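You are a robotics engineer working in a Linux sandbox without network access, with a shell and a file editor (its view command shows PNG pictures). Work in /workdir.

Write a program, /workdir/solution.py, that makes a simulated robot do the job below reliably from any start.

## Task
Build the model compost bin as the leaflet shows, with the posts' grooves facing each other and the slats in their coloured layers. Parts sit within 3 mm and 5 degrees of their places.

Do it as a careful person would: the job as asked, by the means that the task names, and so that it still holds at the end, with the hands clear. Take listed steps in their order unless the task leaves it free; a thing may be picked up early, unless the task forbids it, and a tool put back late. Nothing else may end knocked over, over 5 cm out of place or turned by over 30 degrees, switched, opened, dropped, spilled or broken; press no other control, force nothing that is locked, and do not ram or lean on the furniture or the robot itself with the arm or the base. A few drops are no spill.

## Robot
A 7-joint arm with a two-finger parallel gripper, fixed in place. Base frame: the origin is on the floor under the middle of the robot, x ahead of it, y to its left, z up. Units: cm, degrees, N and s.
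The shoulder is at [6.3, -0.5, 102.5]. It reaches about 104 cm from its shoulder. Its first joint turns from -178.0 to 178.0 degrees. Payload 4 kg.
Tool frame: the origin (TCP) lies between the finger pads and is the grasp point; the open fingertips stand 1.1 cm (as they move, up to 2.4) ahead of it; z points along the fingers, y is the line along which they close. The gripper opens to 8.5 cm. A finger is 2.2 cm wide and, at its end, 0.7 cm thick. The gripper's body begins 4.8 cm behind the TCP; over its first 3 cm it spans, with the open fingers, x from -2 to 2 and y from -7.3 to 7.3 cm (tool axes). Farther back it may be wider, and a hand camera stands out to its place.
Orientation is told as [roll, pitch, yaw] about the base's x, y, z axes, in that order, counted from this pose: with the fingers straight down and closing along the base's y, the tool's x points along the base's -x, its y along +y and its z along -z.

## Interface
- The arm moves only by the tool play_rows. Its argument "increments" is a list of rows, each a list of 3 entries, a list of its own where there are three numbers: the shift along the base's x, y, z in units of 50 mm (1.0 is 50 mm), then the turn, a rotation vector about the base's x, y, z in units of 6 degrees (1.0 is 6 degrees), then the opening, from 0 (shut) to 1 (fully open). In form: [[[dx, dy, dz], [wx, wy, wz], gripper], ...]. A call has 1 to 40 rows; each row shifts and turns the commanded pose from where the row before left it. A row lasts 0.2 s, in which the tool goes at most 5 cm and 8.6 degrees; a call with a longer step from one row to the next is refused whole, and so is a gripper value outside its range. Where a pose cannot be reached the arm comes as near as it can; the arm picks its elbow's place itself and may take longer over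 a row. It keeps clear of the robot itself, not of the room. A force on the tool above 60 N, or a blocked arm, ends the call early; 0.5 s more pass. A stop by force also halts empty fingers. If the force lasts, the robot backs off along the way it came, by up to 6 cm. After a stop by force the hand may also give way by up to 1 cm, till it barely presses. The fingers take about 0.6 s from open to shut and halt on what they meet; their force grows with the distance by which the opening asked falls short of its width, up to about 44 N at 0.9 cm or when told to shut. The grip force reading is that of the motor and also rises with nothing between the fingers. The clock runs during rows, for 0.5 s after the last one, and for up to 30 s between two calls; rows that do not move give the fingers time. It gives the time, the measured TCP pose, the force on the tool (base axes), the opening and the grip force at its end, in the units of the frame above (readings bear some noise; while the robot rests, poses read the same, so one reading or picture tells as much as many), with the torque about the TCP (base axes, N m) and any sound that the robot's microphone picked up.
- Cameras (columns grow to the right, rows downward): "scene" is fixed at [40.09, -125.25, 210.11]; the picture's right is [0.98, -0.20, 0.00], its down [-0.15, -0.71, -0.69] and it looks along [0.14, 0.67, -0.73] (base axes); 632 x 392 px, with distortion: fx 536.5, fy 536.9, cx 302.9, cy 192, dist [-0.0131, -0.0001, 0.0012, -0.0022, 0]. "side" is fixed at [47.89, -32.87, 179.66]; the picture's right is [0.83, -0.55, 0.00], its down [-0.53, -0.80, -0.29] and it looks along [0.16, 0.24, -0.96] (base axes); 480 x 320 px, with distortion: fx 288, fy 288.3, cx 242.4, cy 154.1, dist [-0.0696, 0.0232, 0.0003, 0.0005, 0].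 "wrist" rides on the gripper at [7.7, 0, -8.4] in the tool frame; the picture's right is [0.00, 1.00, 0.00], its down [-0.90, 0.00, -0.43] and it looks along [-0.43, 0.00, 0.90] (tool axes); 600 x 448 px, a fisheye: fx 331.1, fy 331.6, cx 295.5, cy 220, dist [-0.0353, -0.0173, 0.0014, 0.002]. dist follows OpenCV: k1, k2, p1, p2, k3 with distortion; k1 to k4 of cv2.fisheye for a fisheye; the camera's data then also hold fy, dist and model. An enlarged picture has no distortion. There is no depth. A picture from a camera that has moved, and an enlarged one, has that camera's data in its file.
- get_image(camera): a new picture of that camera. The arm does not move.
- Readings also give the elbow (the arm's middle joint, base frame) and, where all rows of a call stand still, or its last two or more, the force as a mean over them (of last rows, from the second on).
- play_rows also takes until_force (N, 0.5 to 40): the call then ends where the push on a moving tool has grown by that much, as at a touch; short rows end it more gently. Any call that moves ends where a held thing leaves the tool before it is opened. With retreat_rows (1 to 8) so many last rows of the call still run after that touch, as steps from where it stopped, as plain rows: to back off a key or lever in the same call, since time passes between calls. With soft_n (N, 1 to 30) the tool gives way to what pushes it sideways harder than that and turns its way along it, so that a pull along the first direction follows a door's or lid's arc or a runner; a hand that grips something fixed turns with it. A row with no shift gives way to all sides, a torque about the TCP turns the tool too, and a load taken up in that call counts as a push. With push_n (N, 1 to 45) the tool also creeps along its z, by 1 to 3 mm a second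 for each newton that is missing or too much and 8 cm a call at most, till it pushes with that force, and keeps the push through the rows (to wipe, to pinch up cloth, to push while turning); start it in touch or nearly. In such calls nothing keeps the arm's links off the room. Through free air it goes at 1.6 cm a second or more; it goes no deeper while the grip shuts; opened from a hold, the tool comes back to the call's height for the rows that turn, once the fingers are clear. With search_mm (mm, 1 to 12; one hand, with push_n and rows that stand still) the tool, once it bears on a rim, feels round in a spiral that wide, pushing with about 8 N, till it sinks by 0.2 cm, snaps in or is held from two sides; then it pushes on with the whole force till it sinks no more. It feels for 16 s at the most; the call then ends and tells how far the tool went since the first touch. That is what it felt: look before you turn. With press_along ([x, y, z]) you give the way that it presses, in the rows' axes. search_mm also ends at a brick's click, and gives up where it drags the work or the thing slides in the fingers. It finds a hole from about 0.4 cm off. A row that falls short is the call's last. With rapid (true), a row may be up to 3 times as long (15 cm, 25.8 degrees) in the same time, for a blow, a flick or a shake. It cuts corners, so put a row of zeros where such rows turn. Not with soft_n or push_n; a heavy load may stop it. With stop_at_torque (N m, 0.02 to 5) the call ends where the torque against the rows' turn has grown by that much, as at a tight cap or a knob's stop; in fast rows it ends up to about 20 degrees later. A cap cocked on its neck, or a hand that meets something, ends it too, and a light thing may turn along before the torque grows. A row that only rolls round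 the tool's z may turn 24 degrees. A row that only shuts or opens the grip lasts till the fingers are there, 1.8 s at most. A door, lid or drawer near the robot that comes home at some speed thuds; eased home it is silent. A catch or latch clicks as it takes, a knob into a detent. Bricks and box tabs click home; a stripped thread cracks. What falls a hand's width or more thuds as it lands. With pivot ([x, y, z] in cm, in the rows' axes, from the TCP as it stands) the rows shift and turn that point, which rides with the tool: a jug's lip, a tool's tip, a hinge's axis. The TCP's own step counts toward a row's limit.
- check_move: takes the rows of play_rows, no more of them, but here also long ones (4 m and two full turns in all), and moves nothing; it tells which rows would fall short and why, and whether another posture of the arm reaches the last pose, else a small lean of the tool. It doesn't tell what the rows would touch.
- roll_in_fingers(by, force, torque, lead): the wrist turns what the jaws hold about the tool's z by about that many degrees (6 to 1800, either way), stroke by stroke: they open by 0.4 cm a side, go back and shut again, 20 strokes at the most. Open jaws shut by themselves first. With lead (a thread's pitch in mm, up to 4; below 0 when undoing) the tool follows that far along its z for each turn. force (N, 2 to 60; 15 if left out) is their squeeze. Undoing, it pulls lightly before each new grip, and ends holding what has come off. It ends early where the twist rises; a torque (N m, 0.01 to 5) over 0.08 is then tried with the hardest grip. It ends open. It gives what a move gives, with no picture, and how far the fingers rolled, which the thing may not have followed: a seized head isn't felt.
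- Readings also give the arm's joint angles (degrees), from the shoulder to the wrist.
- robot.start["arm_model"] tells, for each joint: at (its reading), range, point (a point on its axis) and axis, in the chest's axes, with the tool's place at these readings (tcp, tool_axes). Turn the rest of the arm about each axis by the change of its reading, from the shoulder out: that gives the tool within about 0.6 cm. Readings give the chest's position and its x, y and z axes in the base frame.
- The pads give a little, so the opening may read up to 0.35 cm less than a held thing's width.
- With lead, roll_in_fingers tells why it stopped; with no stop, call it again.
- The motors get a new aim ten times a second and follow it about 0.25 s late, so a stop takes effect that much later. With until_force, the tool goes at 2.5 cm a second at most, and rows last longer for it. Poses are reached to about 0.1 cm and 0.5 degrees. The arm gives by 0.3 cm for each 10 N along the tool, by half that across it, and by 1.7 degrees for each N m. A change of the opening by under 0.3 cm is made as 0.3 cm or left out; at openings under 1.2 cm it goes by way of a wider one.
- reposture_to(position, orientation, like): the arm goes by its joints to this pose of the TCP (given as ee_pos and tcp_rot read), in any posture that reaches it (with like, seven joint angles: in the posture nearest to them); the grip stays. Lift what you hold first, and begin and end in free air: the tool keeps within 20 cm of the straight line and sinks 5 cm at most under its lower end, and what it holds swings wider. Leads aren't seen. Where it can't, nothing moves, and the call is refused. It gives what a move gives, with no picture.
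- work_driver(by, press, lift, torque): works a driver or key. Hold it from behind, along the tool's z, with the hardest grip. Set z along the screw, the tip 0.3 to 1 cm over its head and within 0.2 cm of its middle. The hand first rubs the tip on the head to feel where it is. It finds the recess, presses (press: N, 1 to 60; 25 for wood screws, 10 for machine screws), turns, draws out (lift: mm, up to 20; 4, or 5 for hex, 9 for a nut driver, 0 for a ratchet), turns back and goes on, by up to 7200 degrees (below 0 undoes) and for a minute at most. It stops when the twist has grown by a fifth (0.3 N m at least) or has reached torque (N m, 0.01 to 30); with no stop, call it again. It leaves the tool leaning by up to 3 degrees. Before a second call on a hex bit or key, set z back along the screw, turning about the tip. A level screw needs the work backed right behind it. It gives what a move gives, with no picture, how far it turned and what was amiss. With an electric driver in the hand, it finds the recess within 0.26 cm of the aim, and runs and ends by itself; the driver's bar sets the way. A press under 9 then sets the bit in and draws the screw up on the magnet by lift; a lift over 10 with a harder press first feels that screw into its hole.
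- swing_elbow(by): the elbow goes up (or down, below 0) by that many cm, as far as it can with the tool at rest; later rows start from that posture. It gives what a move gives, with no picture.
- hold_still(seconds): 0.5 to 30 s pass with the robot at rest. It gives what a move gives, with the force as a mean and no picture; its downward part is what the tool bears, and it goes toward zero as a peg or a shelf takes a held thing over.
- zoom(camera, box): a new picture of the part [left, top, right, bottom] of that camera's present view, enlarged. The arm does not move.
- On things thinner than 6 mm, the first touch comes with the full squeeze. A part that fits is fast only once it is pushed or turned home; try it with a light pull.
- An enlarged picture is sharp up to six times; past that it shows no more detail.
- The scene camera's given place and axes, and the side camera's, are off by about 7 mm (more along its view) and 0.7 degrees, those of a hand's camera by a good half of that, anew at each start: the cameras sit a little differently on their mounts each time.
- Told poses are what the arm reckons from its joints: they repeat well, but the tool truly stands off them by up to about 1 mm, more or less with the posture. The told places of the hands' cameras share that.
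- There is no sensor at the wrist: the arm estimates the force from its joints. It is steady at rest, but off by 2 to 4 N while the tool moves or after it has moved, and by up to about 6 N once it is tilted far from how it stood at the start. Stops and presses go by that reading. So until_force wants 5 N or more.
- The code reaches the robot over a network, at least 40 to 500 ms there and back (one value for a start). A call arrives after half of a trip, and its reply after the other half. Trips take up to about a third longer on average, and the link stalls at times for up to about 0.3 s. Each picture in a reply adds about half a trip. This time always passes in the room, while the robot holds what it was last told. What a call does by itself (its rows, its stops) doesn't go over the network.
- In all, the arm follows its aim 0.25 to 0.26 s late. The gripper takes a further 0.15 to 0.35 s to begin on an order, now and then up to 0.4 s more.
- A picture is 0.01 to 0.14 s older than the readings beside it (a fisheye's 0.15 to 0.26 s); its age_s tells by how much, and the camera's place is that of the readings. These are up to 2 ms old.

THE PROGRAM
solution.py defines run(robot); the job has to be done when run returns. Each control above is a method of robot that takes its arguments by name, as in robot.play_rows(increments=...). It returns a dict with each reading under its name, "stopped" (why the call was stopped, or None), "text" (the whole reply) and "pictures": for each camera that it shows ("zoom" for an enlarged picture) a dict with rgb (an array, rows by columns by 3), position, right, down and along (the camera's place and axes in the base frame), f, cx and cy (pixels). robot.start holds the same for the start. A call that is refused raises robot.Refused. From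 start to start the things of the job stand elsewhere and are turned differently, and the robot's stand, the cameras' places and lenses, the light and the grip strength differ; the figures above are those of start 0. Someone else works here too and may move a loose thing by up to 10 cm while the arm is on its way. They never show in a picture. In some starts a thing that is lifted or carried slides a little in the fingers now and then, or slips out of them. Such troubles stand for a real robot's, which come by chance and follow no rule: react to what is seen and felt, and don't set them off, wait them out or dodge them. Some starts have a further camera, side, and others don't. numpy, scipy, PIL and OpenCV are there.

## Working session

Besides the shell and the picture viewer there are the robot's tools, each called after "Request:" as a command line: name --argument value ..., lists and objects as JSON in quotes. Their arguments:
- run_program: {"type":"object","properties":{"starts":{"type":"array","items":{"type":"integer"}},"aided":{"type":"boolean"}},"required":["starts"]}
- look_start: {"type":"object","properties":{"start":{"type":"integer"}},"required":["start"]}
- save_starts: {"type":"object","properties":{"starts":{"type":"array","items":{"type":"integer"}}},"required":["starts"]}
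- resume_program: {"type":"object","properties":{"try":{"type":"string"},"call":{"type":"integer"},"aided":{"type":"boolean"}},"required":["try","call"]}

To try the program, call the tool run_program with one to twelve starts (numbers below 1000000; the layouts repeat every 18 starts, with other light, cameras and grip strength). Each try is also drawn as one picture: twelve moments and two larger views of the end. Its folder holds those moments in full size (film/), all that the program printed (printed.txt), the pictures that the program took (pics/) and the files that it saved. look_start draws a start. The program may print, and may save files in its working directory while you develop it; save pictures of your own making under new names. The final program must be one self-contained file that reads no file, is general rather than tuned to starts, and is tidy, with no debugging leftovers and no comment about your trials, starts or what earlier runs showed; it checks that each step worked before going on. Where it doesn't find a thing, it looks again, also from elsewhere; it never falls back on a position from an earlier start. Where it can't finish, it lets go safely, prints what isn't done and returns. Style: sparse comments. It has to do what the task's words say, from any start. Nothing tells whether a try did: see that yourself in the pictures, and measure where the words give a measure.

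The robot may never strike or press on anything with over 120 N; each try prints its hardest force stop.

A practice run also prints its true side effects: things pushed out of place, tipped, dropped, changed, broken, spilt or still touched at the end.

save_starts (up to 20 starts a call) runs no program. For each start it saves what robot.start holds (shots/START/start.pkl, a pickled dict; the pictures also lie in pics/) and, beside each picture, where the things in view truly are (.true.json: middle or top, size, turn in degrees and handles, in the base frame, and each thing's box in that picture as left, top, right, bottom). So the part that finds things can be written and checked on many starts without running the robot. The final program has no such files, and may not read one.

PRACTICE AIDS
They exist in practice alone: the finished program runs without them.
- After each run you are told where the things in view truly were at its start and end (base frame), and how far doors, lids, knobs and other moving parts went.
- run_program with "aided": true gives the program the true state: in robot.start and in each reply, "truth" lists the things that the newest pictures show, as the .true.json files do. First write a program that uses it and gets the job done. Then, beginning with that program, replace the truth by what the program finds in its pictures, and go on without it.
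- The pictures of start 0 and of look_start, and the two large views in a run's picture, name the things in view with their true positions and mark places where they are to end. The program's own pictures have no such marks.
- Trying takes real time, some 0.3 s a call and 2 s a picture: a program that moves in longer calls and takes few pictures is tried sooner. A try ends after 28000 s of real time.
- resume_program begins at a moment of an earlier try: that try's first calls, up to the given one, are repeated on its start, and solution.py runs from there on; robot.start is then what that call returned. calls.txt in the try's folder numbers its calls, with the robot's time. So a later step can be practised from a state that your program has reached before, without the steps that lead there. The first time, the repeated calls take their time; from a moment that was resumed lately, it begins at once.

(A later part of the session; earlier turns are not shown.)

```bash
cd /workdir && cat src/f_scene.py
```

```text
# ---------------------------------------------------------------- looking at the table

STANDING = np.array([0.6, 0.6, 0.06, 0.3, 0.3, 6.0])
FITTED = np.array([0.6, 0.6, 0.15, 0.6, 0.6, 6.0])
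IN_GROOVES = np.array([0.02, 0.3, 0.3, 0.3, 2.0, 1.0])
FREE = np.array([1.0, 1.0, 1.0, 10.0, 10.0, 10.0])
IN_HAND = np.array([0.5, 0.04, 0.5, 0.5, 5.0, 0.5])
FLAT = ('base', 'rack', 'tray')
COLOURS = ('brown', 'green', 'yellow')
RECESSES = {'post': 'socket', 'tube': 'hole', 'slat': 'slot'}
MARKS = {
    'post': np.array(rectangle(1.4, 1.4, POST_H) + rectangle(0.7, 0.7, POST_H)),
    'tube': ring(1.25, TUBE_H, 8)[:, 0],
    'slat': strokes(rectangle(6.6, 0.4, SLAT_H), 1.5)[:, 0],
    'lid': np.r_[ring(2.3, LID_H + COLLAR_H, 12)[:, 0], strokes(rectangle(8.8, 8.8, LID_H), 6)[:, 0]],
    'thermometer': np.r_[ring(DIAL_R, DIAL_H / 2, 8)[:, 0], np.outer([-2, -4, -6, -7], UP)],
    'socket': strokes(rectangle(1.5, 1.5, 0), 1.0)[:, 0],
    'hole': ring(1.4, 0, 12)[:, 0],
    'slot': strokes(rectangle(6.6, 0.5, 0), 1.5)[:, 0],
}


def marks(part):
    return carry(part.T, MARKS[part.kind])


def over(part, points, margin=0.0):
    """Whether points lie above a flat part."""
    return (np.abs(carry(inv(part.T), points)[..., :2]) < part.shape.solids[0][1][:2] + margin).all(-1)


class Scene:
    """The robot's knowledge of the table, and the means to refresh it."""

    def __init__(self, robot):
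        self.robot, self.arm = robot, Arm(robot)
        self.mount, self.calibrated = np.zeros(6), False
        self.lens = View(robot.get_image(camera='wrist')['pictures']['wrist'], self.mount)
        keep_shot(robot.last['pictures']['wrist'], self)  #DBG
        self.camera = inv(self.arm.tool) @ self.lens.told
        self.base, self.fixtures, self.loose, self.built = None, [], [], {}
        self.held = self.grip = self.white = None
        self.homes = []

    def parts(self):
        return [p for p in [self.base, *self.fixtures, *self.loose, *self.built.values()] if p and p is not self.held]

    def screens(self, *without):
        return [s for p in self.parts() if p not in without for s in p.solids(0.03 if p.kind in FLAT else 0.08)]

    def world(self, *without, parts=None):
        """Everything the hand must avoid; the leaflet stands behind the boards."""
        parts = self.parts() if parts is None else parts
        solids = [block((20, 130), (-100, 100), (60, TABLE))]
        back = max([carry(p.T, p.shape.skin)[:, 0].max() for p in parts if p.kind in FLAT], default=80.0)
        solids += placed(pose([back + 3, 0, TABLE], ry(-48)), [block((0, 40), (-45, 40), (-20, 0))])
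        return Solids(solids + [s for p in parts if p not in without
                                for s in p.solids(0.25 if p.kind in ('post', 'tube', 'holder') else 0.0)])

    def body(self):
        points = hand_skin(self.arm.width)
        return np.r_[points, carry(self.grip, self.held.shape.skin)] if self.held else points

    def travel(self, goal):
        ceiling = max([carry(p.T, p.shape.skin)[:, 2].max() for p in self.parts()] + [TABLE + 14]) + 2.5
        path = route(self.arm.tool, goal, self.body(), self.world(), ceiling)
        if path is None:
            raise Trouble('no clear way for the arm')
        if len(path) > 3:
            self.arm.move(*path[:-1], pace=3.0 if self.held else 4.5)
            self.arm.raise_elbow()
            path = path[-1:]
        self.arm.move(*path, pace=3.0)

    def in_the_way(self, tool, with_load=True):
        load = placed(tool @ self.grip, self.held.shape.solids, 0.08) if self.held and with_load else []
        return placed(tool, hand_solids(self.arm.width), 0.1 if with_load else 0.0) + load

    def lens_at(self, tool):
        self.lens.told = tool @ self.camera
        return self.lens.remount(self.mount)

    def picture(self, points=None, margin=0.8, with_load=True):
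        """A picture of the hand camera, enlarged round the points if there are any."""
        if points is None:
            shot = self.robot.get_image(camera='wrist')['pictures']['wrist']
        else:
            lens = self.lens_at(self.arm.tool)
            uv = np.clip(lens.project(points), 0, lens.size)
            half = np.clip(np.ptp(uv, axis=0).max() / 2 + margin * lens.scale(points).max(), 50, lens.size.min() / 2 - 1)
            centre = np.clip((uv.min(0) + uv.max(0)) / 2, half, lens.size - half)
            box = [int(x) for x in np.r_[centre - half, centre + half]]
            shot = self.robot.zoom(camera='wrist', box=box)['pictures']['zoom']
        keep_shot(shot, self)  #DBG
        return View(shot, self.mount, self.arm.tool, self.in_the_way(self.arm.tool, with_load))

    def facing(self, point, axes, distance, side=0.0):
        """The tool pose that has the point in the middle of the free part of the picture."""
        return pose(point - axes @ (self.camera[:3, 3] + [-0.19 * distance, side, 0.98 * distance]), axes)

    def views_of(self, points, stances, margin=0.8):
        """Enlarged pictures from stances given as heading (from the robot's), lean, side step and distance."""
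        centre, world, views = points.mean(0), self.world(), []
        for heading, lean, side, distance in stances:
            for less, more in itertools.product((0, 10, 20), (0, -3, 3, -6)):
                turn = bearing(centre - SHOULDER) + heading
                T = self.facing(centre, attitude(turn, lean + less * np.cos(np.radians(heading))), distance + more, side)
                if strain(T) < 2 and world.gap(carry(T, self.body())) > 2.5:
                    self.travel(T)
                    views.append(self.picture(points, margin))
                    break
        return views

    def vantage(self, tool, landmarks, skip=0):
        """A pose near `tool`, turned like it, from which the landmarks are in plain view."""
        points = np.concatenate([marks(p) for p in landmarks]) + 0.12 * UP
        ahead, body, world = unit(np.cross(tool[:3, 1], tool[:3, 2]) * [1, 1, 0]), self.body(), self.world()
        axes, screens = np.stack([ahead, np.cross(UP, ahead), UP]), self.screens(*landmarks)
        steps = itertools.product((0, -4, 4, -8, -13), (0, 3.5, -3.5, 7, -7, 12, -12, 18, -18), (2.5, 5, 8, 11, 15, 20))
        found = []
        for step in sorted(steps, key=norm):
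            if len(found) > skip and norm(step) / 40 > sorted(f[0] for f in found)[skip]:
                break
            T = shifted(tool, np.array(step) @ axes)
            if strain(T) > 3.5:
                continue
            lens = self.lens_at(T)
            hidden = ~lens.covers(lens.project(points), 12) | Solids(screens + self.in_the_way(T)).hide(lens.eye, points)
            cost = norm(step) / 40 + 2.5 * hidden.mean() + (max(0, slant(lens.eye - points.mean(0)) - 20) / 40) ** 2
            if world.gap(carry(T, body)) > 1.8:
                found.append((cost, T))
        if len(found) <= skip:
            raise Trouble('no place to look from')
        return sorted(found, key=lambda f: f[0])[skip][1]

    def refit(self, part, views, span=0.6, turns=(0,), sigma=None):
        """Best pose of a part near its believed one, and how well the pictures confirm it."""
        others = self.screens(part, *[p for p in self.parts() if p.kind in FLAT and part.kind in RECESSES.values()])
        frame = (lambda T: T @ pose(MARKS[part.kind].mean(0))) if part.kind in MARKS else (lambda T: None)
        sigma = sigma if sigma is not None else STANDING if part.upright else FREE
        guesses = [part.T @ turned(rz(a)) for a in turns]
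        step = max(0.05, span / 12)
        guesses = [part.T] + scan(views, part.shape, guesses, span, step, others, min(4, len(guesses)))
        T, share = max((fit(views, part.shape, T, sigma, others, 2.5 * step, frame(T)) for T in guesses), key=lambda f: f[1])
        show('refit ' + part.name, views, part.shape, part.T, T, others, share)  #DBG
        return T, share

    def measure(self, part):
        """Updates a part from an enlarged picture; returns how far it was off, or None if it is not there."""
        views = [self.picture(marks(part), 1.2)]
        turns = range(0, 360, 90) if part.kind == 'post' and part in self.loose else (0,)
        sigma = None if part not in self.built.values() else IN_GROOVES if part.kind == 'slat' else FITTED
        T, share = self.refit(part, views, 0.6, turns, sigma)
        if share < 0.7:
            wider = self.refit(part, views, 1.5, [a + b for a in turns for b in range(-12, 13, 3)], sigma)
            T, share = wider if wider[1] > share + 0.05 else (T, share)
        if share < 0.5:
            return None
        shift, turn = difference(part.T, T)
        part.T = T
        return norm(shift) + norm(turn) / 10

    def inspect(self, tool, landmarks):
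        """Measures the landmarks from near a tool pose, if need be from a second place."""
        for skip in (0, 6):
            self.travel(self.vantage(tool, landmarks, skip))
            changes = [self.measure(p) for p in landmarks]
            if None not in changes:
                return max(changes)
        raise Trouble('the %s is not where it was' % landmarks[changes.index(None)].name)

    def check_hold(self):
        if self.arm.width < 0.1:
            raise Trouble('the %s slipped out of the fingers' % self.held.name)

    def measure_grip(self):
        """Finds how the held part sits between the fingers."""
        part, tool = self.held, self.arm.tool
        self.check_hold()
        T, lens = tool @ self.grip, self.lens_at(tool)
        lens.hand = self.in_the_way(tool, False)
        points = carry(T, lens.visible(part.shape, T, ()).mean(1))
        views = [self.picture(points, 0.5, False)]
        pads = tool @ pose([0, 0, fingertip(self.arm.width) - 1.0])
        sigma = IN_HAND * ([1, 1, 1, 6, 1, 6] if part.kind in ('thermometer', 'lid') else 1)
        best = fit_held(views, part.shape, T, sigma, pads)
        keep_grip(part, T, sigma, pads, best[0], self)  #DBG
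        show('grip ' + part.name, views, part.shape, T, best[0], (), best[1], pads)  #DBG
        if best[1] < 0.45:
            raise Trouble('cannot see how the %s is held' % part.name)
        self.grip = inv(tool) @ best[0]

    def overview(self, aside=0.0):
        views = []
        for x, y, heading in ((62, 20, 8), (64, -10, -4), (60, -38, -14)):
            axes = attitude(heading, 10)
            T = lifted(pose([x - aside, y + aside, TABLE + 50] - axes @ self.camera[:3, 3], axes), 0)
            if not self.base and not views:
                self.arm.move(raised(self.arm.tool, max(0, TABLE + 34 - self.arm.tool[2, 3])))
                self.arm.reposture(T)
            self.travel(T)
            views.append(self.picture())
        self.white = table_white(views)
        return [tint(v, self.white) for v in views]

    def confirm(self, kind, spots, height, views, count, colour=None, turns=(0,), span=0.9, least=0.5):
        """The best-fitting parts of a kind at the spots found by colour."""
        found = []
        for T, score in spots:
            part = Part(kind, raised(T, height), colour)
            near = [v for v in views if v.covers(v.project(part.middle))]
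            if near and not any(norm(part.middle - p.middle) < 1.5 for p in self.parts() if p.kind not in FLAT):
                part.T, share = self.refit(part, sorted(near, key=lambda v: -v.scale(part.middle))[:4], span, turns)
                log('      colour %.2f' % score, T[:2, 3])  #DBG
                if share > least:
                    found.append((share + score / 2, part))
        best = []
        for _, part in sorted(found, key=lambda f: -f[0]):
            if len(best) < count and all(norm(part.middle - p.middle) > 2.0 for p in best):
                best.append(part)
        return best

    def find_base(self, views):
        spots = peaks(plan_view(views, 'base', [TABLE + BASE_H]), (10, 10), range(0, 90, 3), 1, 0.3)
        if not spots:
            raise Trouble('the base is not in view')
        T = raised(spots[0][0], TABLE + BASE_H)
        if not self.calibrated:
            self.base = Part('base', T)
            close = self.views_of(carry(T, rectangle(10, 10, 0)), [
                (0, 24, 0, 33), (0, 8, 9, 32), (75, 15, 0, 32), (135, -3, 0, 31), (0, 8, -9, 32), (-75, 15, 0, 32),
                (-135, -3, 0, 31)], 1.5)
            result = calibrate(close, T, self.mount)
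            log('calibration', len(close), result and (result[0], result[1][:3, 3], bearing(result[1][:3, 0]), result[2]))  #DBG
            if result is None or result[2] > 0.04:
                raise Trouble('the base did not show well enough to calibrate the camera')
            self.mount, self.base.T, self.calibrated = result[0], result[1], True
            for v in views:
                v.remount(self.mount)
            return
        before = self.base.T
        T = min((T @ turned(rz(a)) for a in range(0, 360, 90)), key=lambda S: norm(difference(before, S)[1]))
        self.move_base(T)
        T, share = self.refit(self.base, views, 1.0, range(-4, 5, 2))
        if share < 0.4:
            self.move_base(before)
            raise Trouble('the base is not in view')
        self.move_base(T)

    def move_base(self, T):
        for part in self.built.values():
            part.T = T @ inv(self.base.T) @ part.T
        self.base.T = T

    def missing(self, kind, colour=None):
        have = [p for p in self.loose + list(self.built.values()) if (p.kind, p.colour) == (kind, colour)]
        return (4 if kind in ('post', 'slat') else 1) - len(have)

    def survey(self, aside=0.0):
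        """Finds everything anew, except the held part; what is built goes with the base."""
        if not self.held:
            self.arm.set_opening(FULL_OPENING)
        views = self.overview(aside)
        self.find_base(views)
        top, foot = TABLE + BOARD_H, TABLE + BOARD_H - SLOT_DEPTH
        wood = sum(plan_view(views, t, [top]) for t in ('wood', 'lid', 'post') + COLOURS).clip(0, 1)
        boards = sorted(peaks(wood, (14.9, 15.2), range(-45, 45, 3), 2, 0.4), key=lambda s: -s[0][1, 3])
        for T, _ in boards:
            corners = carry(T, rectangle(17, 17, top))
            views += [tint(v, self.white) for v in self.views_of(corners, [
                (0, 12, 0, 42), (0, 26, 9 + aside, 40), (0, 26, -9 + aside, 40), (0, -4, 0, 40)], 1.0)]
        self.fixtures, self.loose = [], [self.held] if self.held else []
        for kind, spot in zip(('rack', 'tray'), boards):
            self.fixtures += self.confirm(kind, [spot], top, views, 1, turns=range(-4, 5), span=2.0, least=0.25)
        zone = np.any([over(p, GROUND, 1.0) for p in self.fixtures] or [GROUND[..., 0] > 0], 0)

        def standing(material, heights, half, yaws, count):
            return peaks(plan_view(views, material, heights) * zone, half, yaws, count + 1, 0.15) if count > 0 else []

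        if self.missing('lid'):
            spots = peaks(plan_view(views, 'lid', [top + LID_H]), (8.7, 8.7), range(0, 90, 3), 1, 0.4)
            self.loose += self.confirm('lid', spots, top, views, 1, turns=range(-3, 4))
        n = self.missing('tube')
        spots = standing('tube', [top + h for h in (2, 5, 8, 11)], (0.9, 0.9), [0], n)
        self.loose += self.confirm('tube', spots, foot, views, n)
        n = self.missing('post')
        spots = standing('post', [top + h for h in (2, 5, 8)], (1.1, 1.1), [0], n + 1)
        self.loose += self.confirm('post', spots, foot, views, n, turns=range(0, 360, 6))
        spots = [s for s in spots if all(norm((s[0][:3, 3] - p.middle)[:2]) > 3 for p in self.loose)]
        self.fixtures += self.confirm('holder', spots, top, views, 1)
        for colour in COLOURS:
            n = self.missing('slat', colour)
            spots = standing(colour, [top + 2], (6.35, 0.4), range(0, 180, 3), n)
            self.loose += self.confirm('slat', spots, foot, views, n, colour, range(-2, 3), least=0.4)
        self.note_homes()
        if self.missing('thermometer'):
            self.find_thermometer(views)
        show_all(self, views)  #DBG

    def note_homes(self):
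        """Remembers the recesses in the boards by the parts that stand in them."""
        for part, board in itertools.product(self.loose, self.fixtures):
            if (part.kind in RECESSES and part is not self.held and part.upright and board.kind in FLAT
                    and over(board, part.middle) and part.T[2, 3] < board.T[2, 3] - SLOT_DEPTH / 2
                    and all(norm(p.T[:2, 3] - part.T[:2, 3]) > 2 for p in self.recesses())):
                self.homes.append((RECESSES[part.kind], board.kind, inv(board.T) @ raised(part.T, SLOT_DEPTH)))

    def recesses(self):
        return [Part(kind, board.T @ T) for kind, on, T in self.homes for board in self.fixtures if board.kind == on]

    def floor(self, point):
        flats = [p for p in self.parts() if (p.kind in FLAT or p.kind == 'lid') and over(p, point)]
        return max([p.T[2, 3] + (LID_H if p.kind == 'lid' else 0) for p in flats], default=TABLE)

    def find_thermometer(self, views):
        zone = np.any([over(p, GROUND, 5.0) for p in self.parts() if p.kind in FLAT], 0)
        known = [s for p in self.parts() if p.kind not in ('rack', 'tray', 'lid') for s in p.solids(0.2)]
        steel = plan_view(views, 'steel', [TABLE + 1.2], known) + plan_view(views, 'steel', [TABLE + 3.3], known)
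        likely = np.any([over(p, GROUND, 4.0) for p in self.fixtures if p.kind == 'tray'] or [zone], 0)
        spots = peaks(steel * zone * np.where(likely, 1.0, 0.3), (1.6, 1.6), [0], 5, 0.01)
        log('steel', [(T[:2, 3], round(s, 2)) for T, s in spots])  #DBG
        for T, _ in spots:
            part = Part('thermometer', raised(T, self.floor(T[:3, 3]) + DIAL_R))
            if self.locate_thermometer(part):
                self.loose.append(part)
                return

    def locate_thermometer(self, part):
        """Pose of the thermometer, lying or standing on its dial, from the place of its head."""
        head, world, others = carry(part.T, DIAL_H / 2 * UP), self.world(part), self.screens(part)
        views = self.views_of(head + ring(7.0, 0, 8)[:, 0], [(0, 22, 0, 25), (65, 0, 0, 25), (-65, 0, 0, 25)], 0)
        guesses = []
        for floor in {self.floor(head + d) for d in ring(1.5, 0, 8)[:, 0]}:
            guesses.append(pose([*head[:2], floor + DIAL_H], rx(180)))
            for heading, tilt in itertools.product(range(0, 360, 8), (14.5, 8, 2, -4, -10)):
                T = pose([*head[:2], floor + DIAL_R + 0.1], rz(heading) @ ry(90 - tilt)) @ pose(-DIAL_H / 2 * UP)
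                if -0.6 < world.gap(carry(T, np.outer([-3, -4, -5, -6, -7], UP))) < 0.9:
                    guesses.append(T)
        guesses = scan(views, part.shape, guesses, 1.8, 0.15, others, 6)
        T, share = max((fit(views, part.shape, T, FREE, others, 0.4) for T in guesses), key=lambda f: f[1])
        show('thermometer', views, part.shape, guesses[0], T, others, share)  #DBG
        axis = T[:3, 2]
        part.T = pose(T[:3, 3], rz(bearing(axis)) @ ry(slant(axis)))
        return share > 0.5 and abs(world.gap(carry(T, skin(part.shape.solids[:1], 0.4)))) < 0.4
```

```bash
cd /workdir && cat src/g_job.py src/z_dbg.py build.py off.py
```

```text
# ---------------------------------------------------------------- picking and placing

STAGES = [[('post', k) for k in range(4)], [('tube',)], *[[('slat', k, layer) for k in range(4)] for layer in range(3)],
          [('lid',)], [('thermometer',)]]
# The points of each part that enter first, and how far they may be off.
LEADING = {'post': (rectangle(1.2, 1.2, 0), 0.08), 'tube': ([[0, 0, 0]], 0.08), 'lid': ([[0, 0, 0]], 0.12),
           'slat': ([[-6.35, 0, 0], [6.35, 0, 0]], 0.18), 'thermometer': ([[0, 0, -STEM_L]], 0.25)}
LIFT = {'post': 2.5, 'tube': 2.5, 'slat': 3.8, 'lid': 2.5, 'thermometer': 2.5}
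PROBES = [(0, 0), (0, 0), (1, 0), (-1, 0), (0, 0.7), (0, -0.7), (2, 0), (-2, 0)]
ASIDES, MAX_SETBACKS = (0.0, 5.0, -5.0), 3


class Site:
    """Where a part goes: the landmarks that fix the place, and how deep the part sinks in."""

    def __init__(self, key, landmarks, goal, depth):
        self.key, self.landmarks, self.goal, self.depth = key, landmarks, goal, depth

    def goals(self, kind):
        n = SYMMETRY[kind]
        return [self.goal() @ turned(rz(360 * k / n)) for k in range(n)]


def upright_at(point, heading):
    return pose(point, rz(heading))


def recess(key, kind, T, depth):
    mouth = Part(kind, T)
    return Site(key, [mouth], lambda: upright_at(mouth.T[:3, 3] - depth * UP, bearing(mouth.T[:3, 0])), depth)


def lying(point, heading, tilt=REST_TILT):
    """The thermometer on its rim, its middle over a point, with the head towards `heading`."""
    t = np.radians(tilt)
    rise = DIAL_R * np.cos(t) - DIAL_H * min(0.0, np.sin(t))
    return pose(point + rz(heading) @ [2.5 * np.cos(t), 0, rise], rz(heading) @ ry(90 - tilt))


def handled(part):
    """The pose to take a part in: a far slat is tipped towards the robot within the play of its slot."""
    away = carry(inv(part.T), SHOULDER)[1]
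    if part.kind != 'slat' or not part.upright or abs(away) < 69:
        return part.T
    return part.T @ pose(0.55 * UP, rx(-4 * np.sign(away))) @ pose(-0.55 * UP)


def nearest(poses, T):
    return min(poses, key=lambda S: norm(difference(S, T)[1]))


def label(key):
    return '%s slat' % COLOURS[key[2]] if key[0] == 'slat' else key[0]


class Job(Scene):
    def site(self, key):
        kind, base = key[0], self.base.T
        level = base[2, 3]
        if kind == 'post':
            a, b = CORNERS[key[1]]
            return recess(key, 'socket', base @ pose([PITCH * a, PITCH * b, 0], rz(90 * key[1])), SOCKET_DEPTH)
        if kind == 'tube':
            return recess(key, 'hole', base, SOCKET_DEPTH)
        if kind == 'slat':
            posts = [self.built['post', k % 4] for k in (key[1], key[1] + 1)]

            def in_grooves():
                a, b = carry(posts[0].T, [0.8, 0, POST_H]), carry(posts[1].T, [0, 0.8, POST_H])
                return upright_at([*(a + b)[:2] / 2, level + SLAT_H * key[2]], bearing(b - a))

            return Site(key, posts, in_grooves, POST_H - SOCKET_DEPTH - SLAT_H * key[2])
        tube = self.built['tube',]
        height, depth = (POST_H, TUBE_H - POST_H) if kind == 'lid' else (TUBE_H, STEM_L)
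        return Site(key, [tube], lambda: upright_at(
            [*carry(tube.T, TUBE_H * UP)[:2], level - SOCKET_DEPTH + height], bearing(base[:3, 0])), depth)

    def open_sites(self):
        keys = next((keys for keys in STAGES if any(k not in self.built for k in keys)), [])
        return [self.site(k) for k in keys if k not in self.built]

    def free_spots(self, part, radius):
        """Places on the tray with room round them, the roomiest first."""
        things = [p for p in self.parts() if p is not part and p.kind not in ('rack', 'tray')] + self.recesses()
        solids = Solids([s for p in things for s in p.solids(0.5)])
        spots = [carry(tray.T, [x, y, 0]) for tray in self.fixtures if tray.kind == 'tray'
                 for x, y in itertools.product(np.linspace(radius - 14.5, 14.5 - radius, 7), repeat=2)]
        room = [solids.gap(p + np.outer([0, 2, 5], UP), 12.0) for p in spots]
        order = np.argsort([strain(pose(p + 5 * UP, attitude(0))) - r / 4 for p, r in zip(spots, room)])
        return [spots[k] for k in order if room[k] > radius - 1]

    def rests(self, part):
        """Sites where a part can be put down, to be taken anew."""
        if part.kind in RECESSES:
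            empty = [r for r in self.recesses() if r.kind == RECESSES[part.kind]
                     and all(norm((p.middle - r.T[:3, 3])[:2]) > 3 for p in self.parts() if p.kind not in FLAT)]
            empty.sort(key=lambda r: abs(norm((r.T[:3, 3] - SHOULDER)[:2]) - 52))
            return [recess(None, r.kind, r.T, SLOT_DEPTH) for r in empty[:3]]
        if part.kind == 'lid':
            return [Site(None, [], lambda p=p: upright_at(p, bearing(self.base.T[:3, 0])), 0) for p in self.free_spots(part, 8.7)[:3]]
        poses = [lying(p, heading, tilt) for p in self.free_spots(part, 5.5)[:1]
                 for tilt in ((REST_TILT, -10) if part.T[2, 2] < -0.5 else (REST_TILT,)) for heading in range(0, 360, 30)]
        return [Site(None, [], lambda T=T: T, 0) for T in poses]

    def transfer(self, part, site, bound=30.0, T=None):
        """Cost, grasp and goal for bringing a part to a site from where it is, or from T."""
        world, goals = self.world(part), site.goals(part.kind)
        if T is None and part is self.held:
            return best_transfer(None, 0, [Grasp(inv(self.grip), self.arm.width, 0.0)], goals, site.depth, None, world, bound)
        T = handled(part) if T is None else T
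        return best_transfer(T, LIFT[part.kind], GRASPS[part.kind], goals, site.depth,
                             world.plus(placed(T, part.shape.solids)), world, bound)

    def cheapest(self, part, sites, bound, T=None):
        best = None
        for site in sites:
            plan = self.transfer(part, site, best[0] if best else bound, T)
            best = plan + (site,) if plan else best
            if best and best[0] < 2.0:
                break
        return best

    def by_way_of_rest(self, part, sites):
        """The first leg of a plan that puts the part down once on its way."""
        best, bound = None, 40.0
        for rest in self.rests(part):
            first = self.cheapest(part, [rest], bound)
            if first:
                T = rest.goal()
                T = lying(carry(T, -2.5 * UP) * [1, 1, 0] + self.floor(T[:3, 3]) * UP, bearing(T[:3, 2])) if part.kind == 'thermometer' else T
                second = self.cheapest(part, sites, bound - first[0], T)
                if second:
                    best, bound = first, first[0] + second[0]
        return best

    def plan(self, put_down):
        """The part to move next, with its grasp, goal and site; the hardest to reach goes first."""
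        sites = self.open_sites()
        parts = [self.held] if self.held else sorted(
            (p for p in self.loose if p.name == label(sites[0].key)), key=lambda p: -norm((p.middle - SHOULDER)[:2]))
        if not parts:
            raise Trouble('no %s is in view' % label(sites[0].key))
        ways = [lambda p: self.cheapest(p, sites, 9.0), lambda p: self.by_way_of_rest(p, sites), lambda p: self.cheapest(p, sites, 30.0)]
        for way in ways[1 if put_down and self.held else 0:]:
            for part in parts:
                plan = way(part)
                if plan:
                    log('==', plan[3].key, part.name, part.T[:3, 3], 'cost %.1f' % plan[0], 'leans %.0f %.0f' % (180 - slant((part.T @ plan[1].G)[:3, 2]), 180 - slant((plan[2] @ plan[1].G)[:3, 2])), plan[1].G[:3, 3], 't', self.arm.reply['time_s'], 'real %.0f' % (time.time() - DBG['t0']), 'call', DBG['calls'])  #DBG
                    return (part,) + plan[1:]
        raise Trouble('the hand cannot take the %s' % parts[0].name)

    def pick(self, part, grasp):
        """Returns False, with the hand empty, if the part has to be planned for again."""
        arm = self.arm
        arm.set_opening(grasp.width + PLAY)
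        if self.inspect(handled(part) @ grasp.G, [part]) > 1.0:
            return False
        seen_from, at = arm.tool, handled(part) @ grasp.G
        self.travel(backed(at, BACK_OFF))
        if norm(difference(seen_from, arm.tool)[0]) > 4:
            known, change = part.T, self.measure(part)
            if change is None:
                raise Trouble('the %s is not where it was' % part.name)
            if change > 0.6:
                return False
            part.T = known
        if not arm.follow([at], 0.5, until_force=12):
            arm.move(backed(at, BACK_OFF))
            raise Trouble('the hand met something on the way to the %s' % part.name)
        arm.set_opening(0)
        log('  closed', arm.width, arm.reply['finger_force'], arm.force, np.r_[difference(at, arm.tool)])  #DBG
        if not max(0.1, grasp.width - 0.45) < arm.width < grasp.width + 0.25:
            arm.set_opening(grasp.width + PLAY)
            arm.move(backed(at, BACK_OFF))
            raise Trouble('the fingers missed the %s' % part.name)
        self.held, self.grip = part, pose(carry(inv(arm.tool), at[:3, 3]) * [1, 0, 1]) @ inv(grasp.G)
        way_out = handled(part)[:3, 2] if part.upright else UP
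        if not arm.follow([shifted(arm.aim, LIFT[part.kind] * way_out)], 0.5, until_force=25):
            arm.set_opening(grasp.width + PLAY)
            self.held = None
            raise Trouble('the %s did not come up with the hand' % part.name)
        return True

    def lower(self, goal, depth):
        """Feels the held part in through the mouth and down; returns how high over its seat it stopped."""
        arm = self.arm
        sag = arm.tool[2, 3] - arm.aim[2, 3]

        def height(tool):
            return (tool @ self.grip)[2, 3] - goal[2, 3]

        for level in [*np.arange(depth - 0.45, 0.5, -1.6), -0.25]:
            free = arm.follow([raised(arm.aim, level - height(arm.aim) - sag)], 0.3, until_force=14)
            log('    h %.2f' % level, np.r_[difference(arm.aim, arm.tool)], arm.force, arm.reply['wrist_torque'])  #DBG
            self.check_hold()
            if not free or height(arm.tool) - level > 0.22:
                break
        return height(arm.tool)

    def insert(self, site, goal):
        arm, part = self.arm, self.held
        points, play = LEADING[part.kind]
        for probe in PROBES:
            if site.landmarks:
                self.inspect(raised(goal, site.depth) @ inv(self.grip), site.landmarks)
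            else:
                self.travel(raised(goal, 4) @ inv(self.grip))
            self.measure_grip()
            goal = nearest(site.goals(part.kind), goal)
            above = raised(goal @ pose([*play * np.array(probe), 0]), site.depth + 0.8) @ inv(self.grip)
            self.travel(above)
            if site.landmarks:
                arm.settle(above, carry(self.grip, points), 0.3 * play)
            short = self.lower(goal, site.depth)
            log('  lowered to %.2f' % short, probe)  #DBG
            if short < np.clip(0.4 * site.depth, 0.4, 0.9):
                return goal
            arm.follow([raised(arm.aim, above[2, 3] + 1.0 - arm.aim[2, 3])], 0.6)
        raise Trouble('the %s does not go in' % part.name)

    def release(self, T, rise):
        arm = self.arm
        arm.follow([raised(arm.aim, max(0.0, arm.tool[2, 3] - arm.aim[2, 3] - 0.05))])
        arm.set_opening(arm.width + 1.0)
        self.held.T, self.held = T, None
        arm.move(raised(arm.aim, rise), pace=1.5)

    def step(self, put_down):
        """Moves one part to its place, or to a rest on the way there."""
        part, grasp, goal, site = self.plan(put_down)
        if self.held or self.pick(part, grasp):
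            goal = self.insert(site, goal)
            tool = self.arm.tool
            self.release(goal, site.depth + 1.5 if part.kind == 'slat' else 4)
            if site.key:
                self.loose.remove(part)
                self.built[site.key] = part
            if part.kind == 'thermometer' and not site.key:
                if not self.locate_thermometer(part):
                    raise Trouble('the thermometer is not where it was laid')
            else:
                self.inspect(tool, [part])
            log('  placed', np.r_[difference(goal, part.T)])  #DBG

    def withdraw(self):
        """Raises the hand clear of everything."""
        arm = self.arm
        if self.held and arm.width < 0.1:
            self.held = None
        low = carry(arm.aim, self.body())[:, 2].min()
        above = lifted(arm.aim, arm.aim[2, 3] + TABLE + 20 - low)
        arm.follow([raised(arm.aim, 2.0)] + ([] if above is None else [above]), 2.0, until_force=25)

    def build(self):
        setbacks, stale = 0, True
        stale = restore(self)  #DBG
        while len(self.built) < sum(map(len, STAGES)):
            done = len(self.built)
            save_state(self)  #DBG
            try:
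                if stale and not (self.held and self.held.kind == 'lid'):
                    self.survey(ASIDES[max(0, setbacks - 1) % 3])
                    stale = False
                self.step(stale or setbacks % 2 == 0 and setbacks > 0)
                setbacks = 0 if len(self.built) > done else setbacks
            except Trouble as trouble:
                log('TROUBLE', trouble, 't', self.arm.reply['time_s'], 'call', DBG['calls'], self.arm.tool[:3, 3])  #DBG
                print('trouble:', trouble)  #DBG
                setbacks, stale = setbacks + 1, True
                if setbacks > MAX_SETBACKS:
                    raise
                self.withdraw()
        self.withdraw()


def run(robot):
    robot = start_log(robot)  #DBG
    job = Job(robot)
    try:
        job.build()
    except Trouble as trouble:
        print('Not done:', trouble)
    finally:  #DBG
        end_log(job)  #DBG


def overlay(v, items, sc=1):
    im = cv2.resize(v.rgb, None, fx=sc, fy=sc, interpolation=cv2.INTER_CUBIC)
    for shape, T, others, col in items:
        for a, b in (v.project(carry(T, v.visible(shape, T, others))) + 0.5) * sc - 0.5:
            a, b = a + 0.2 * (b - a), b + 0.2 * (a - b)
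            cv2.line(im, tuple((a * 16).astype(int)), tuple((b * 16).astype(int)), col, 1, cv2.LINE_AA, 4)
    return np.ascontiguousarray(im[::-1, ::-1, ::-1])


import os, pickle, time
np.set_printoptions(precision=2, suppress=True, linewidth=200)
DBG = dict(n=0, lines=[], shots=[], t0=time.time(), dir='.')


RESUME = None
DBG['calls'] = 0


class Counted:
    def __init__(self, robot):
        self.robot, self.start, self.Refused, self.last = robot, robot.start, robot.Refused, None

    def __getattr__(self, name):
        def call(**k):
            t = time.time()
            self.last = getattr(self.robot, name)(**k)
            DBG['calls'] += 1
            DBG['wait'] = DBG.get('wait', 0) + time.time() - t
            return self.last
        return call


def start_log(robot):
    DBG.update(n=0, lines=[], shots=[], grips=[], states={}, t0=time.time(), calls=0)
    return Counted(robot)


def save_state(job):
    def pack(p):
        return (p.kind, p.colour, p.T)
    if job.base and not job.held:
        DBG['states'][DBG['calls']] = dict(base=pack(job.base), fixtures=list(map(pack, job.fixtures)), loose=list(map(pack, job.loose)),
                                           built={k: pack(p) for k, p in job.built.items()}, homes=list(job.homes), mount=job.mount, white=job.white)


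def unpack_state(job, st):
    def part(t):
        return Part(t[0], t[2], t[1])
    job.base, job.fixtures, job.loose = part(st['base']), list(map(part, st['fixtures'])), list(map(part, st['loose']))
    job.built = {k: part(t) for k, t in st['built'].items()}
    job.homes, job.mount, job.white, job.calibrated = st['homes'], st['mount'], st['white'], True


def restore(job):
    if RESUME is None:
        return True
    import base64
    st, stale = pickle.loads(base64.b64decode(RESUME))
    unpack_state(job, st)
    job.arm.opening = job.arm.width
    return stale


def keep_grip(part, T, sigma, pads, found, scene):
    truth = [t for t in (scene.robot.last.get('truth') or []) if norm(np.array(t.get('centre', t.get('middle', [0, 0, 0]))) - carry(T, part.shape.middle)) < 2.5]
    DBG['grips'].append(dict(shot=len(DBG['shots']) - 1, kind=part.kind, T=T, sigma=sigma, pads=pads, found=found, truth=truth))
    if truth:
        c = np.array(truth[0].get('centre', truth[0].get('middle')))
        log('     truth - prior', pads[:3, :3].T @ (c - carry(T, part.shape.middle)), 'truth - found', pads[:3, :3].T @ (c - carry(found, part.shape.middle)), {k: v for k, v in truth[0].items() if k not in ('name', 'centre', 'box', 'middle')})


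def log(*a):
    DBG['lines'].append(' '.join(str(x) for x in a))
    with open(DBG['dir'] + '/log.txt', 'a') as f:
        f.write(DBG['lines'][-1] + '\n')


def keep_shot(shot, scene):
    DBG['shots'].append(({k: v for k, v in shot.items() if k != 'rgb'}, scene.arm.tool, scene.arm.width))


def show(tag, views, shape, T0, T, others, share, frame=None):
    if len(views) > 3 or views and views[0].fisheye is not None:
        log('  (%s share %.2f)' % (tag, share), T[:3, 3], '%.1f' % bearing(T[:3, 0]))
        return
    DBG['n'] += 1
    d = np.array(difference(T0, T))
    if frame is not None:
        M = inv(frame) @ T @ inv(T0) @ frame
        d = np.array(difference(np.eye(4), M))
    log('  [%03d] %s share %.2f' % (DBG['n'], tag, share), 'shot', len(DBG['shots']), T[:3, 3], '%.1f' % bearing(T[:3, 0]), 'moved', d.ravel())
    if views:
        im = np.hstack([overlay(v, [(shape, T, others, (255, 0, 0))]) for v in views])
        cv2.putText(im, '%03d %s %.2f' % (DBG['n'], tag, share), (4, 18), 0, 0.6, (255, 0, 255), 2)
        cv2.imwrite(DBG['dir'] + '/f%03d.jpg' % DBG['n'], im, [1, 88])


def show_all(scene, views):
    DBG['n'] += 1
    ims = [overlay(v, [(p.shape, p.T, scene.screens(p), (255, 0, 0)) for p in scene.parts()]) for v in views]
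    ims = [cv2.copyMakeBorder(im, 0, 600 - im.shape[0], 0, 600 - im.shape[1], 0) for im in ims]
    ims += [ims[0] * 0] * (-len(ims) % 4)
    cv2.imwrite(DBG['dir'] + '/f%03d.jpg' % DBG['n'], np.vstack([np.hstack(ims[k:k + 4]) for k in range(0, len(ims), 4)]), [1, 88])
    log('  [%03d] survey' % DBG['n'], sorted(p.name for p in scene.parts()), 'real %.0f' % (time.time() - DBG['t0']))
    DBG.setdefault('surveys', []).append([(p.kind, p.colour, p.T) for p in scene.parts()])


def note_reply(reply):
    extra = [l for l in reply['text'].splitlines() if any(w in l.lower() for w in ('sound', 'thud', 'click', 'short', 'left the', 'slid', 'slip'))]
    if reply['stopped'] or extra:
        log('   !! t %.1f' % reply['time_s'], reply['stopped'], extra)


def end_log(job):
    pickle.dump(dict(shots=DBG['shots'], mount=job.mount, camera=job.camera, surveys=DBG.get('surveys'), grips=DBG['grips'], states=DBG['states']), open('dbg.pkl', 'wb'))
    print('built', len(job.built), 'real %.0f s' % (time.time() - DBG['t0']), 'waiting %.0f' % DBG['wait'], 'sim', job.arm.reply['time_s'], 'pics', len(DBG['shots']))
import glob,sys,re
dev='--final' not in sys.argv
txt=''.join(open(f).read() for f in sorted(glob.glob('/workdir/src/[a-y]_*.py')))
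if dev:
    import os
    txt+=''.join(open(f).read() for f in sorted(glob.glob('/workdir/src/z_*.py')))
    open('/workdir/sol.py','w').write(txt)
    if '--resume' in sys.argv:
        import pickle,base64
        run,call=sys.argv[sys.argv.index('--resume')+1:][:2]
        st=pickle.load(open(f'/workdir/runs/{run}/dbg.pkl','rb'))['states']
        k=max(c for c in st if c<=int(call)); print('state of call',k,'built',len(st[k]['built']))
        txt=txt.replace('RESUME = None','RESUME = %r'%base64.b64encode(pickle.dumps((st[k],'--stale' in sys.argv))))
else:
    txt=''.join(l for l in txt.splitlines(True) if '#DBG' not in l)
if '--lib' not in sys.argv: open('/workdir/solution.py','w').write(txt)
print(len(txt.splitlines()),'lines')
from sol import *
import sol,glob,pickle,types
def load(run):
    d=pickle.load(open(f'/workdir/runs/{run}/dbg.pkl','rb'))
    files=[f for f in sorted(glob.glob(f'/workdir/runs/{run}/pics/*.png'),key=lambda f:int(f.split('/')[-1].split('_')[0])) if not f.split('/')[-1].startswith('000')]
    assert len(files)==len(d['shots']),(len(files),len(d['shots']))
    white=next(iter(d['states'].values()))['white'] if d['states'] else d.get('white')
    def view(k):
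        shot,tool,width=d['shots'][k][:3]
        v=View(dict(shot,rgb=cv2.imread(files[k])[:,:,::-1].copy()),d['mount'],placed(tool,hand_solids(width),0.1),white)
        v.tool=tool; v.width=width
        return v
    d['view']=view; d['files']=files; d['white']=white
    return d
def bare(d,survey=0):
    j=Job.__new__(Job); j.mount=d['mount']; j.camera=d['camera']; j.calibrated=True; j.white=d['white']
    j.base=None; j.fixtures=[]; j.loose=[]; j.built={}; j.held=j.grip=None; j.homes=[]; j.lost={}; j.unsure=False
    for kind,col,T in d['surveys'][survey]:
        p=Part(kind,T,col)
        if kind=='base': j.base=p
        elif kind in('rack','tray','holder'): j.fixtures.append(p)
        else: j.loose.append(p)
    return j
DBG['dir']='/workdir/view'
```

```bash
cd /workdir; cat t3.py; ls runs | tail -30; ls shots; cat summ.py; nproc; free -m
```

```text
from off import *
import time,sys
def finish(j,upto):
    for keys in STAGES[:upto]:
        for k in keys:
            p=[p for p in j.loose if p.name==label(k)][0]
            j.loose.remove(p); p.T=j.site(k).goal(); j.built[k]=p
if __name__=='__main__':
  for run in sys.argv[1:]:
    d=load(run); j=bare(d); j.homes=[]; j.note_homes()
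    j.arm=types.SimpleNamespace(reply=dict(time_s=0),width=0)
    sol.log=print
    for _ in range(30):
        if not j.open_sites(): break
        t=time.time()
        try: part,g,goal,site=j.plan(False)
        except Trouble as e: print(e); break
        part.T=goal
        if site.key: j.loose.remove(part); j.built[site.key]=part
        elif part.kind=='thermometer':
            T=site.goal(); part.T=lying(carry(T, -2.5 * UP) * [1, 1, 0] + j.floor(T[:3, 3]) * UP, bearing(T[:3, 2])); print(part.T[:3,2])
006_start25
006_start26
006_start27
006_start31
006_start33
006_start35
007_start0
008_start0
009_start0
010_start0
011_start0
012_start0
012_start7
013_start0
014_start0
014_start14
014_start3
014_start7
015_start1
015_start10
015_start11
015_start13
015_start14
015_start2
015_start3
015_start4
015_start5
015_start7
015_start8
015_start9
0
1
10
11
12
13
14
15
16
17
2
3
4
5
6
7
8
9
import sys,re
for r in sys.argv[1:]:
    print('#####',r)
    for l in open(r+'/log.txt'):
        l=l.rstrip()
        m=re.search(r'lowered to (\S+) (.*)',l)
        bad=m and (float(m[1])>0.3 or m[2]!='(0, 0)')
        sh=re.match(r'  \[\d+\] .* share (\S+)',l)
        if '!!' in l or 'TROUBLE' in l or bad or l.startswith('== None') or 'thermometer' in l and l.startswith('==') or (sh and float(sh[1])<0.7) or ('tight' in l and float(l.split()[3])>float(l.split()[1])+0.04): print(l[:200])
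2
               total        used        free      shared  buff/cache   available
Mem:            3984         351        3499          13         358        3632
Swap:              0           0           0
```

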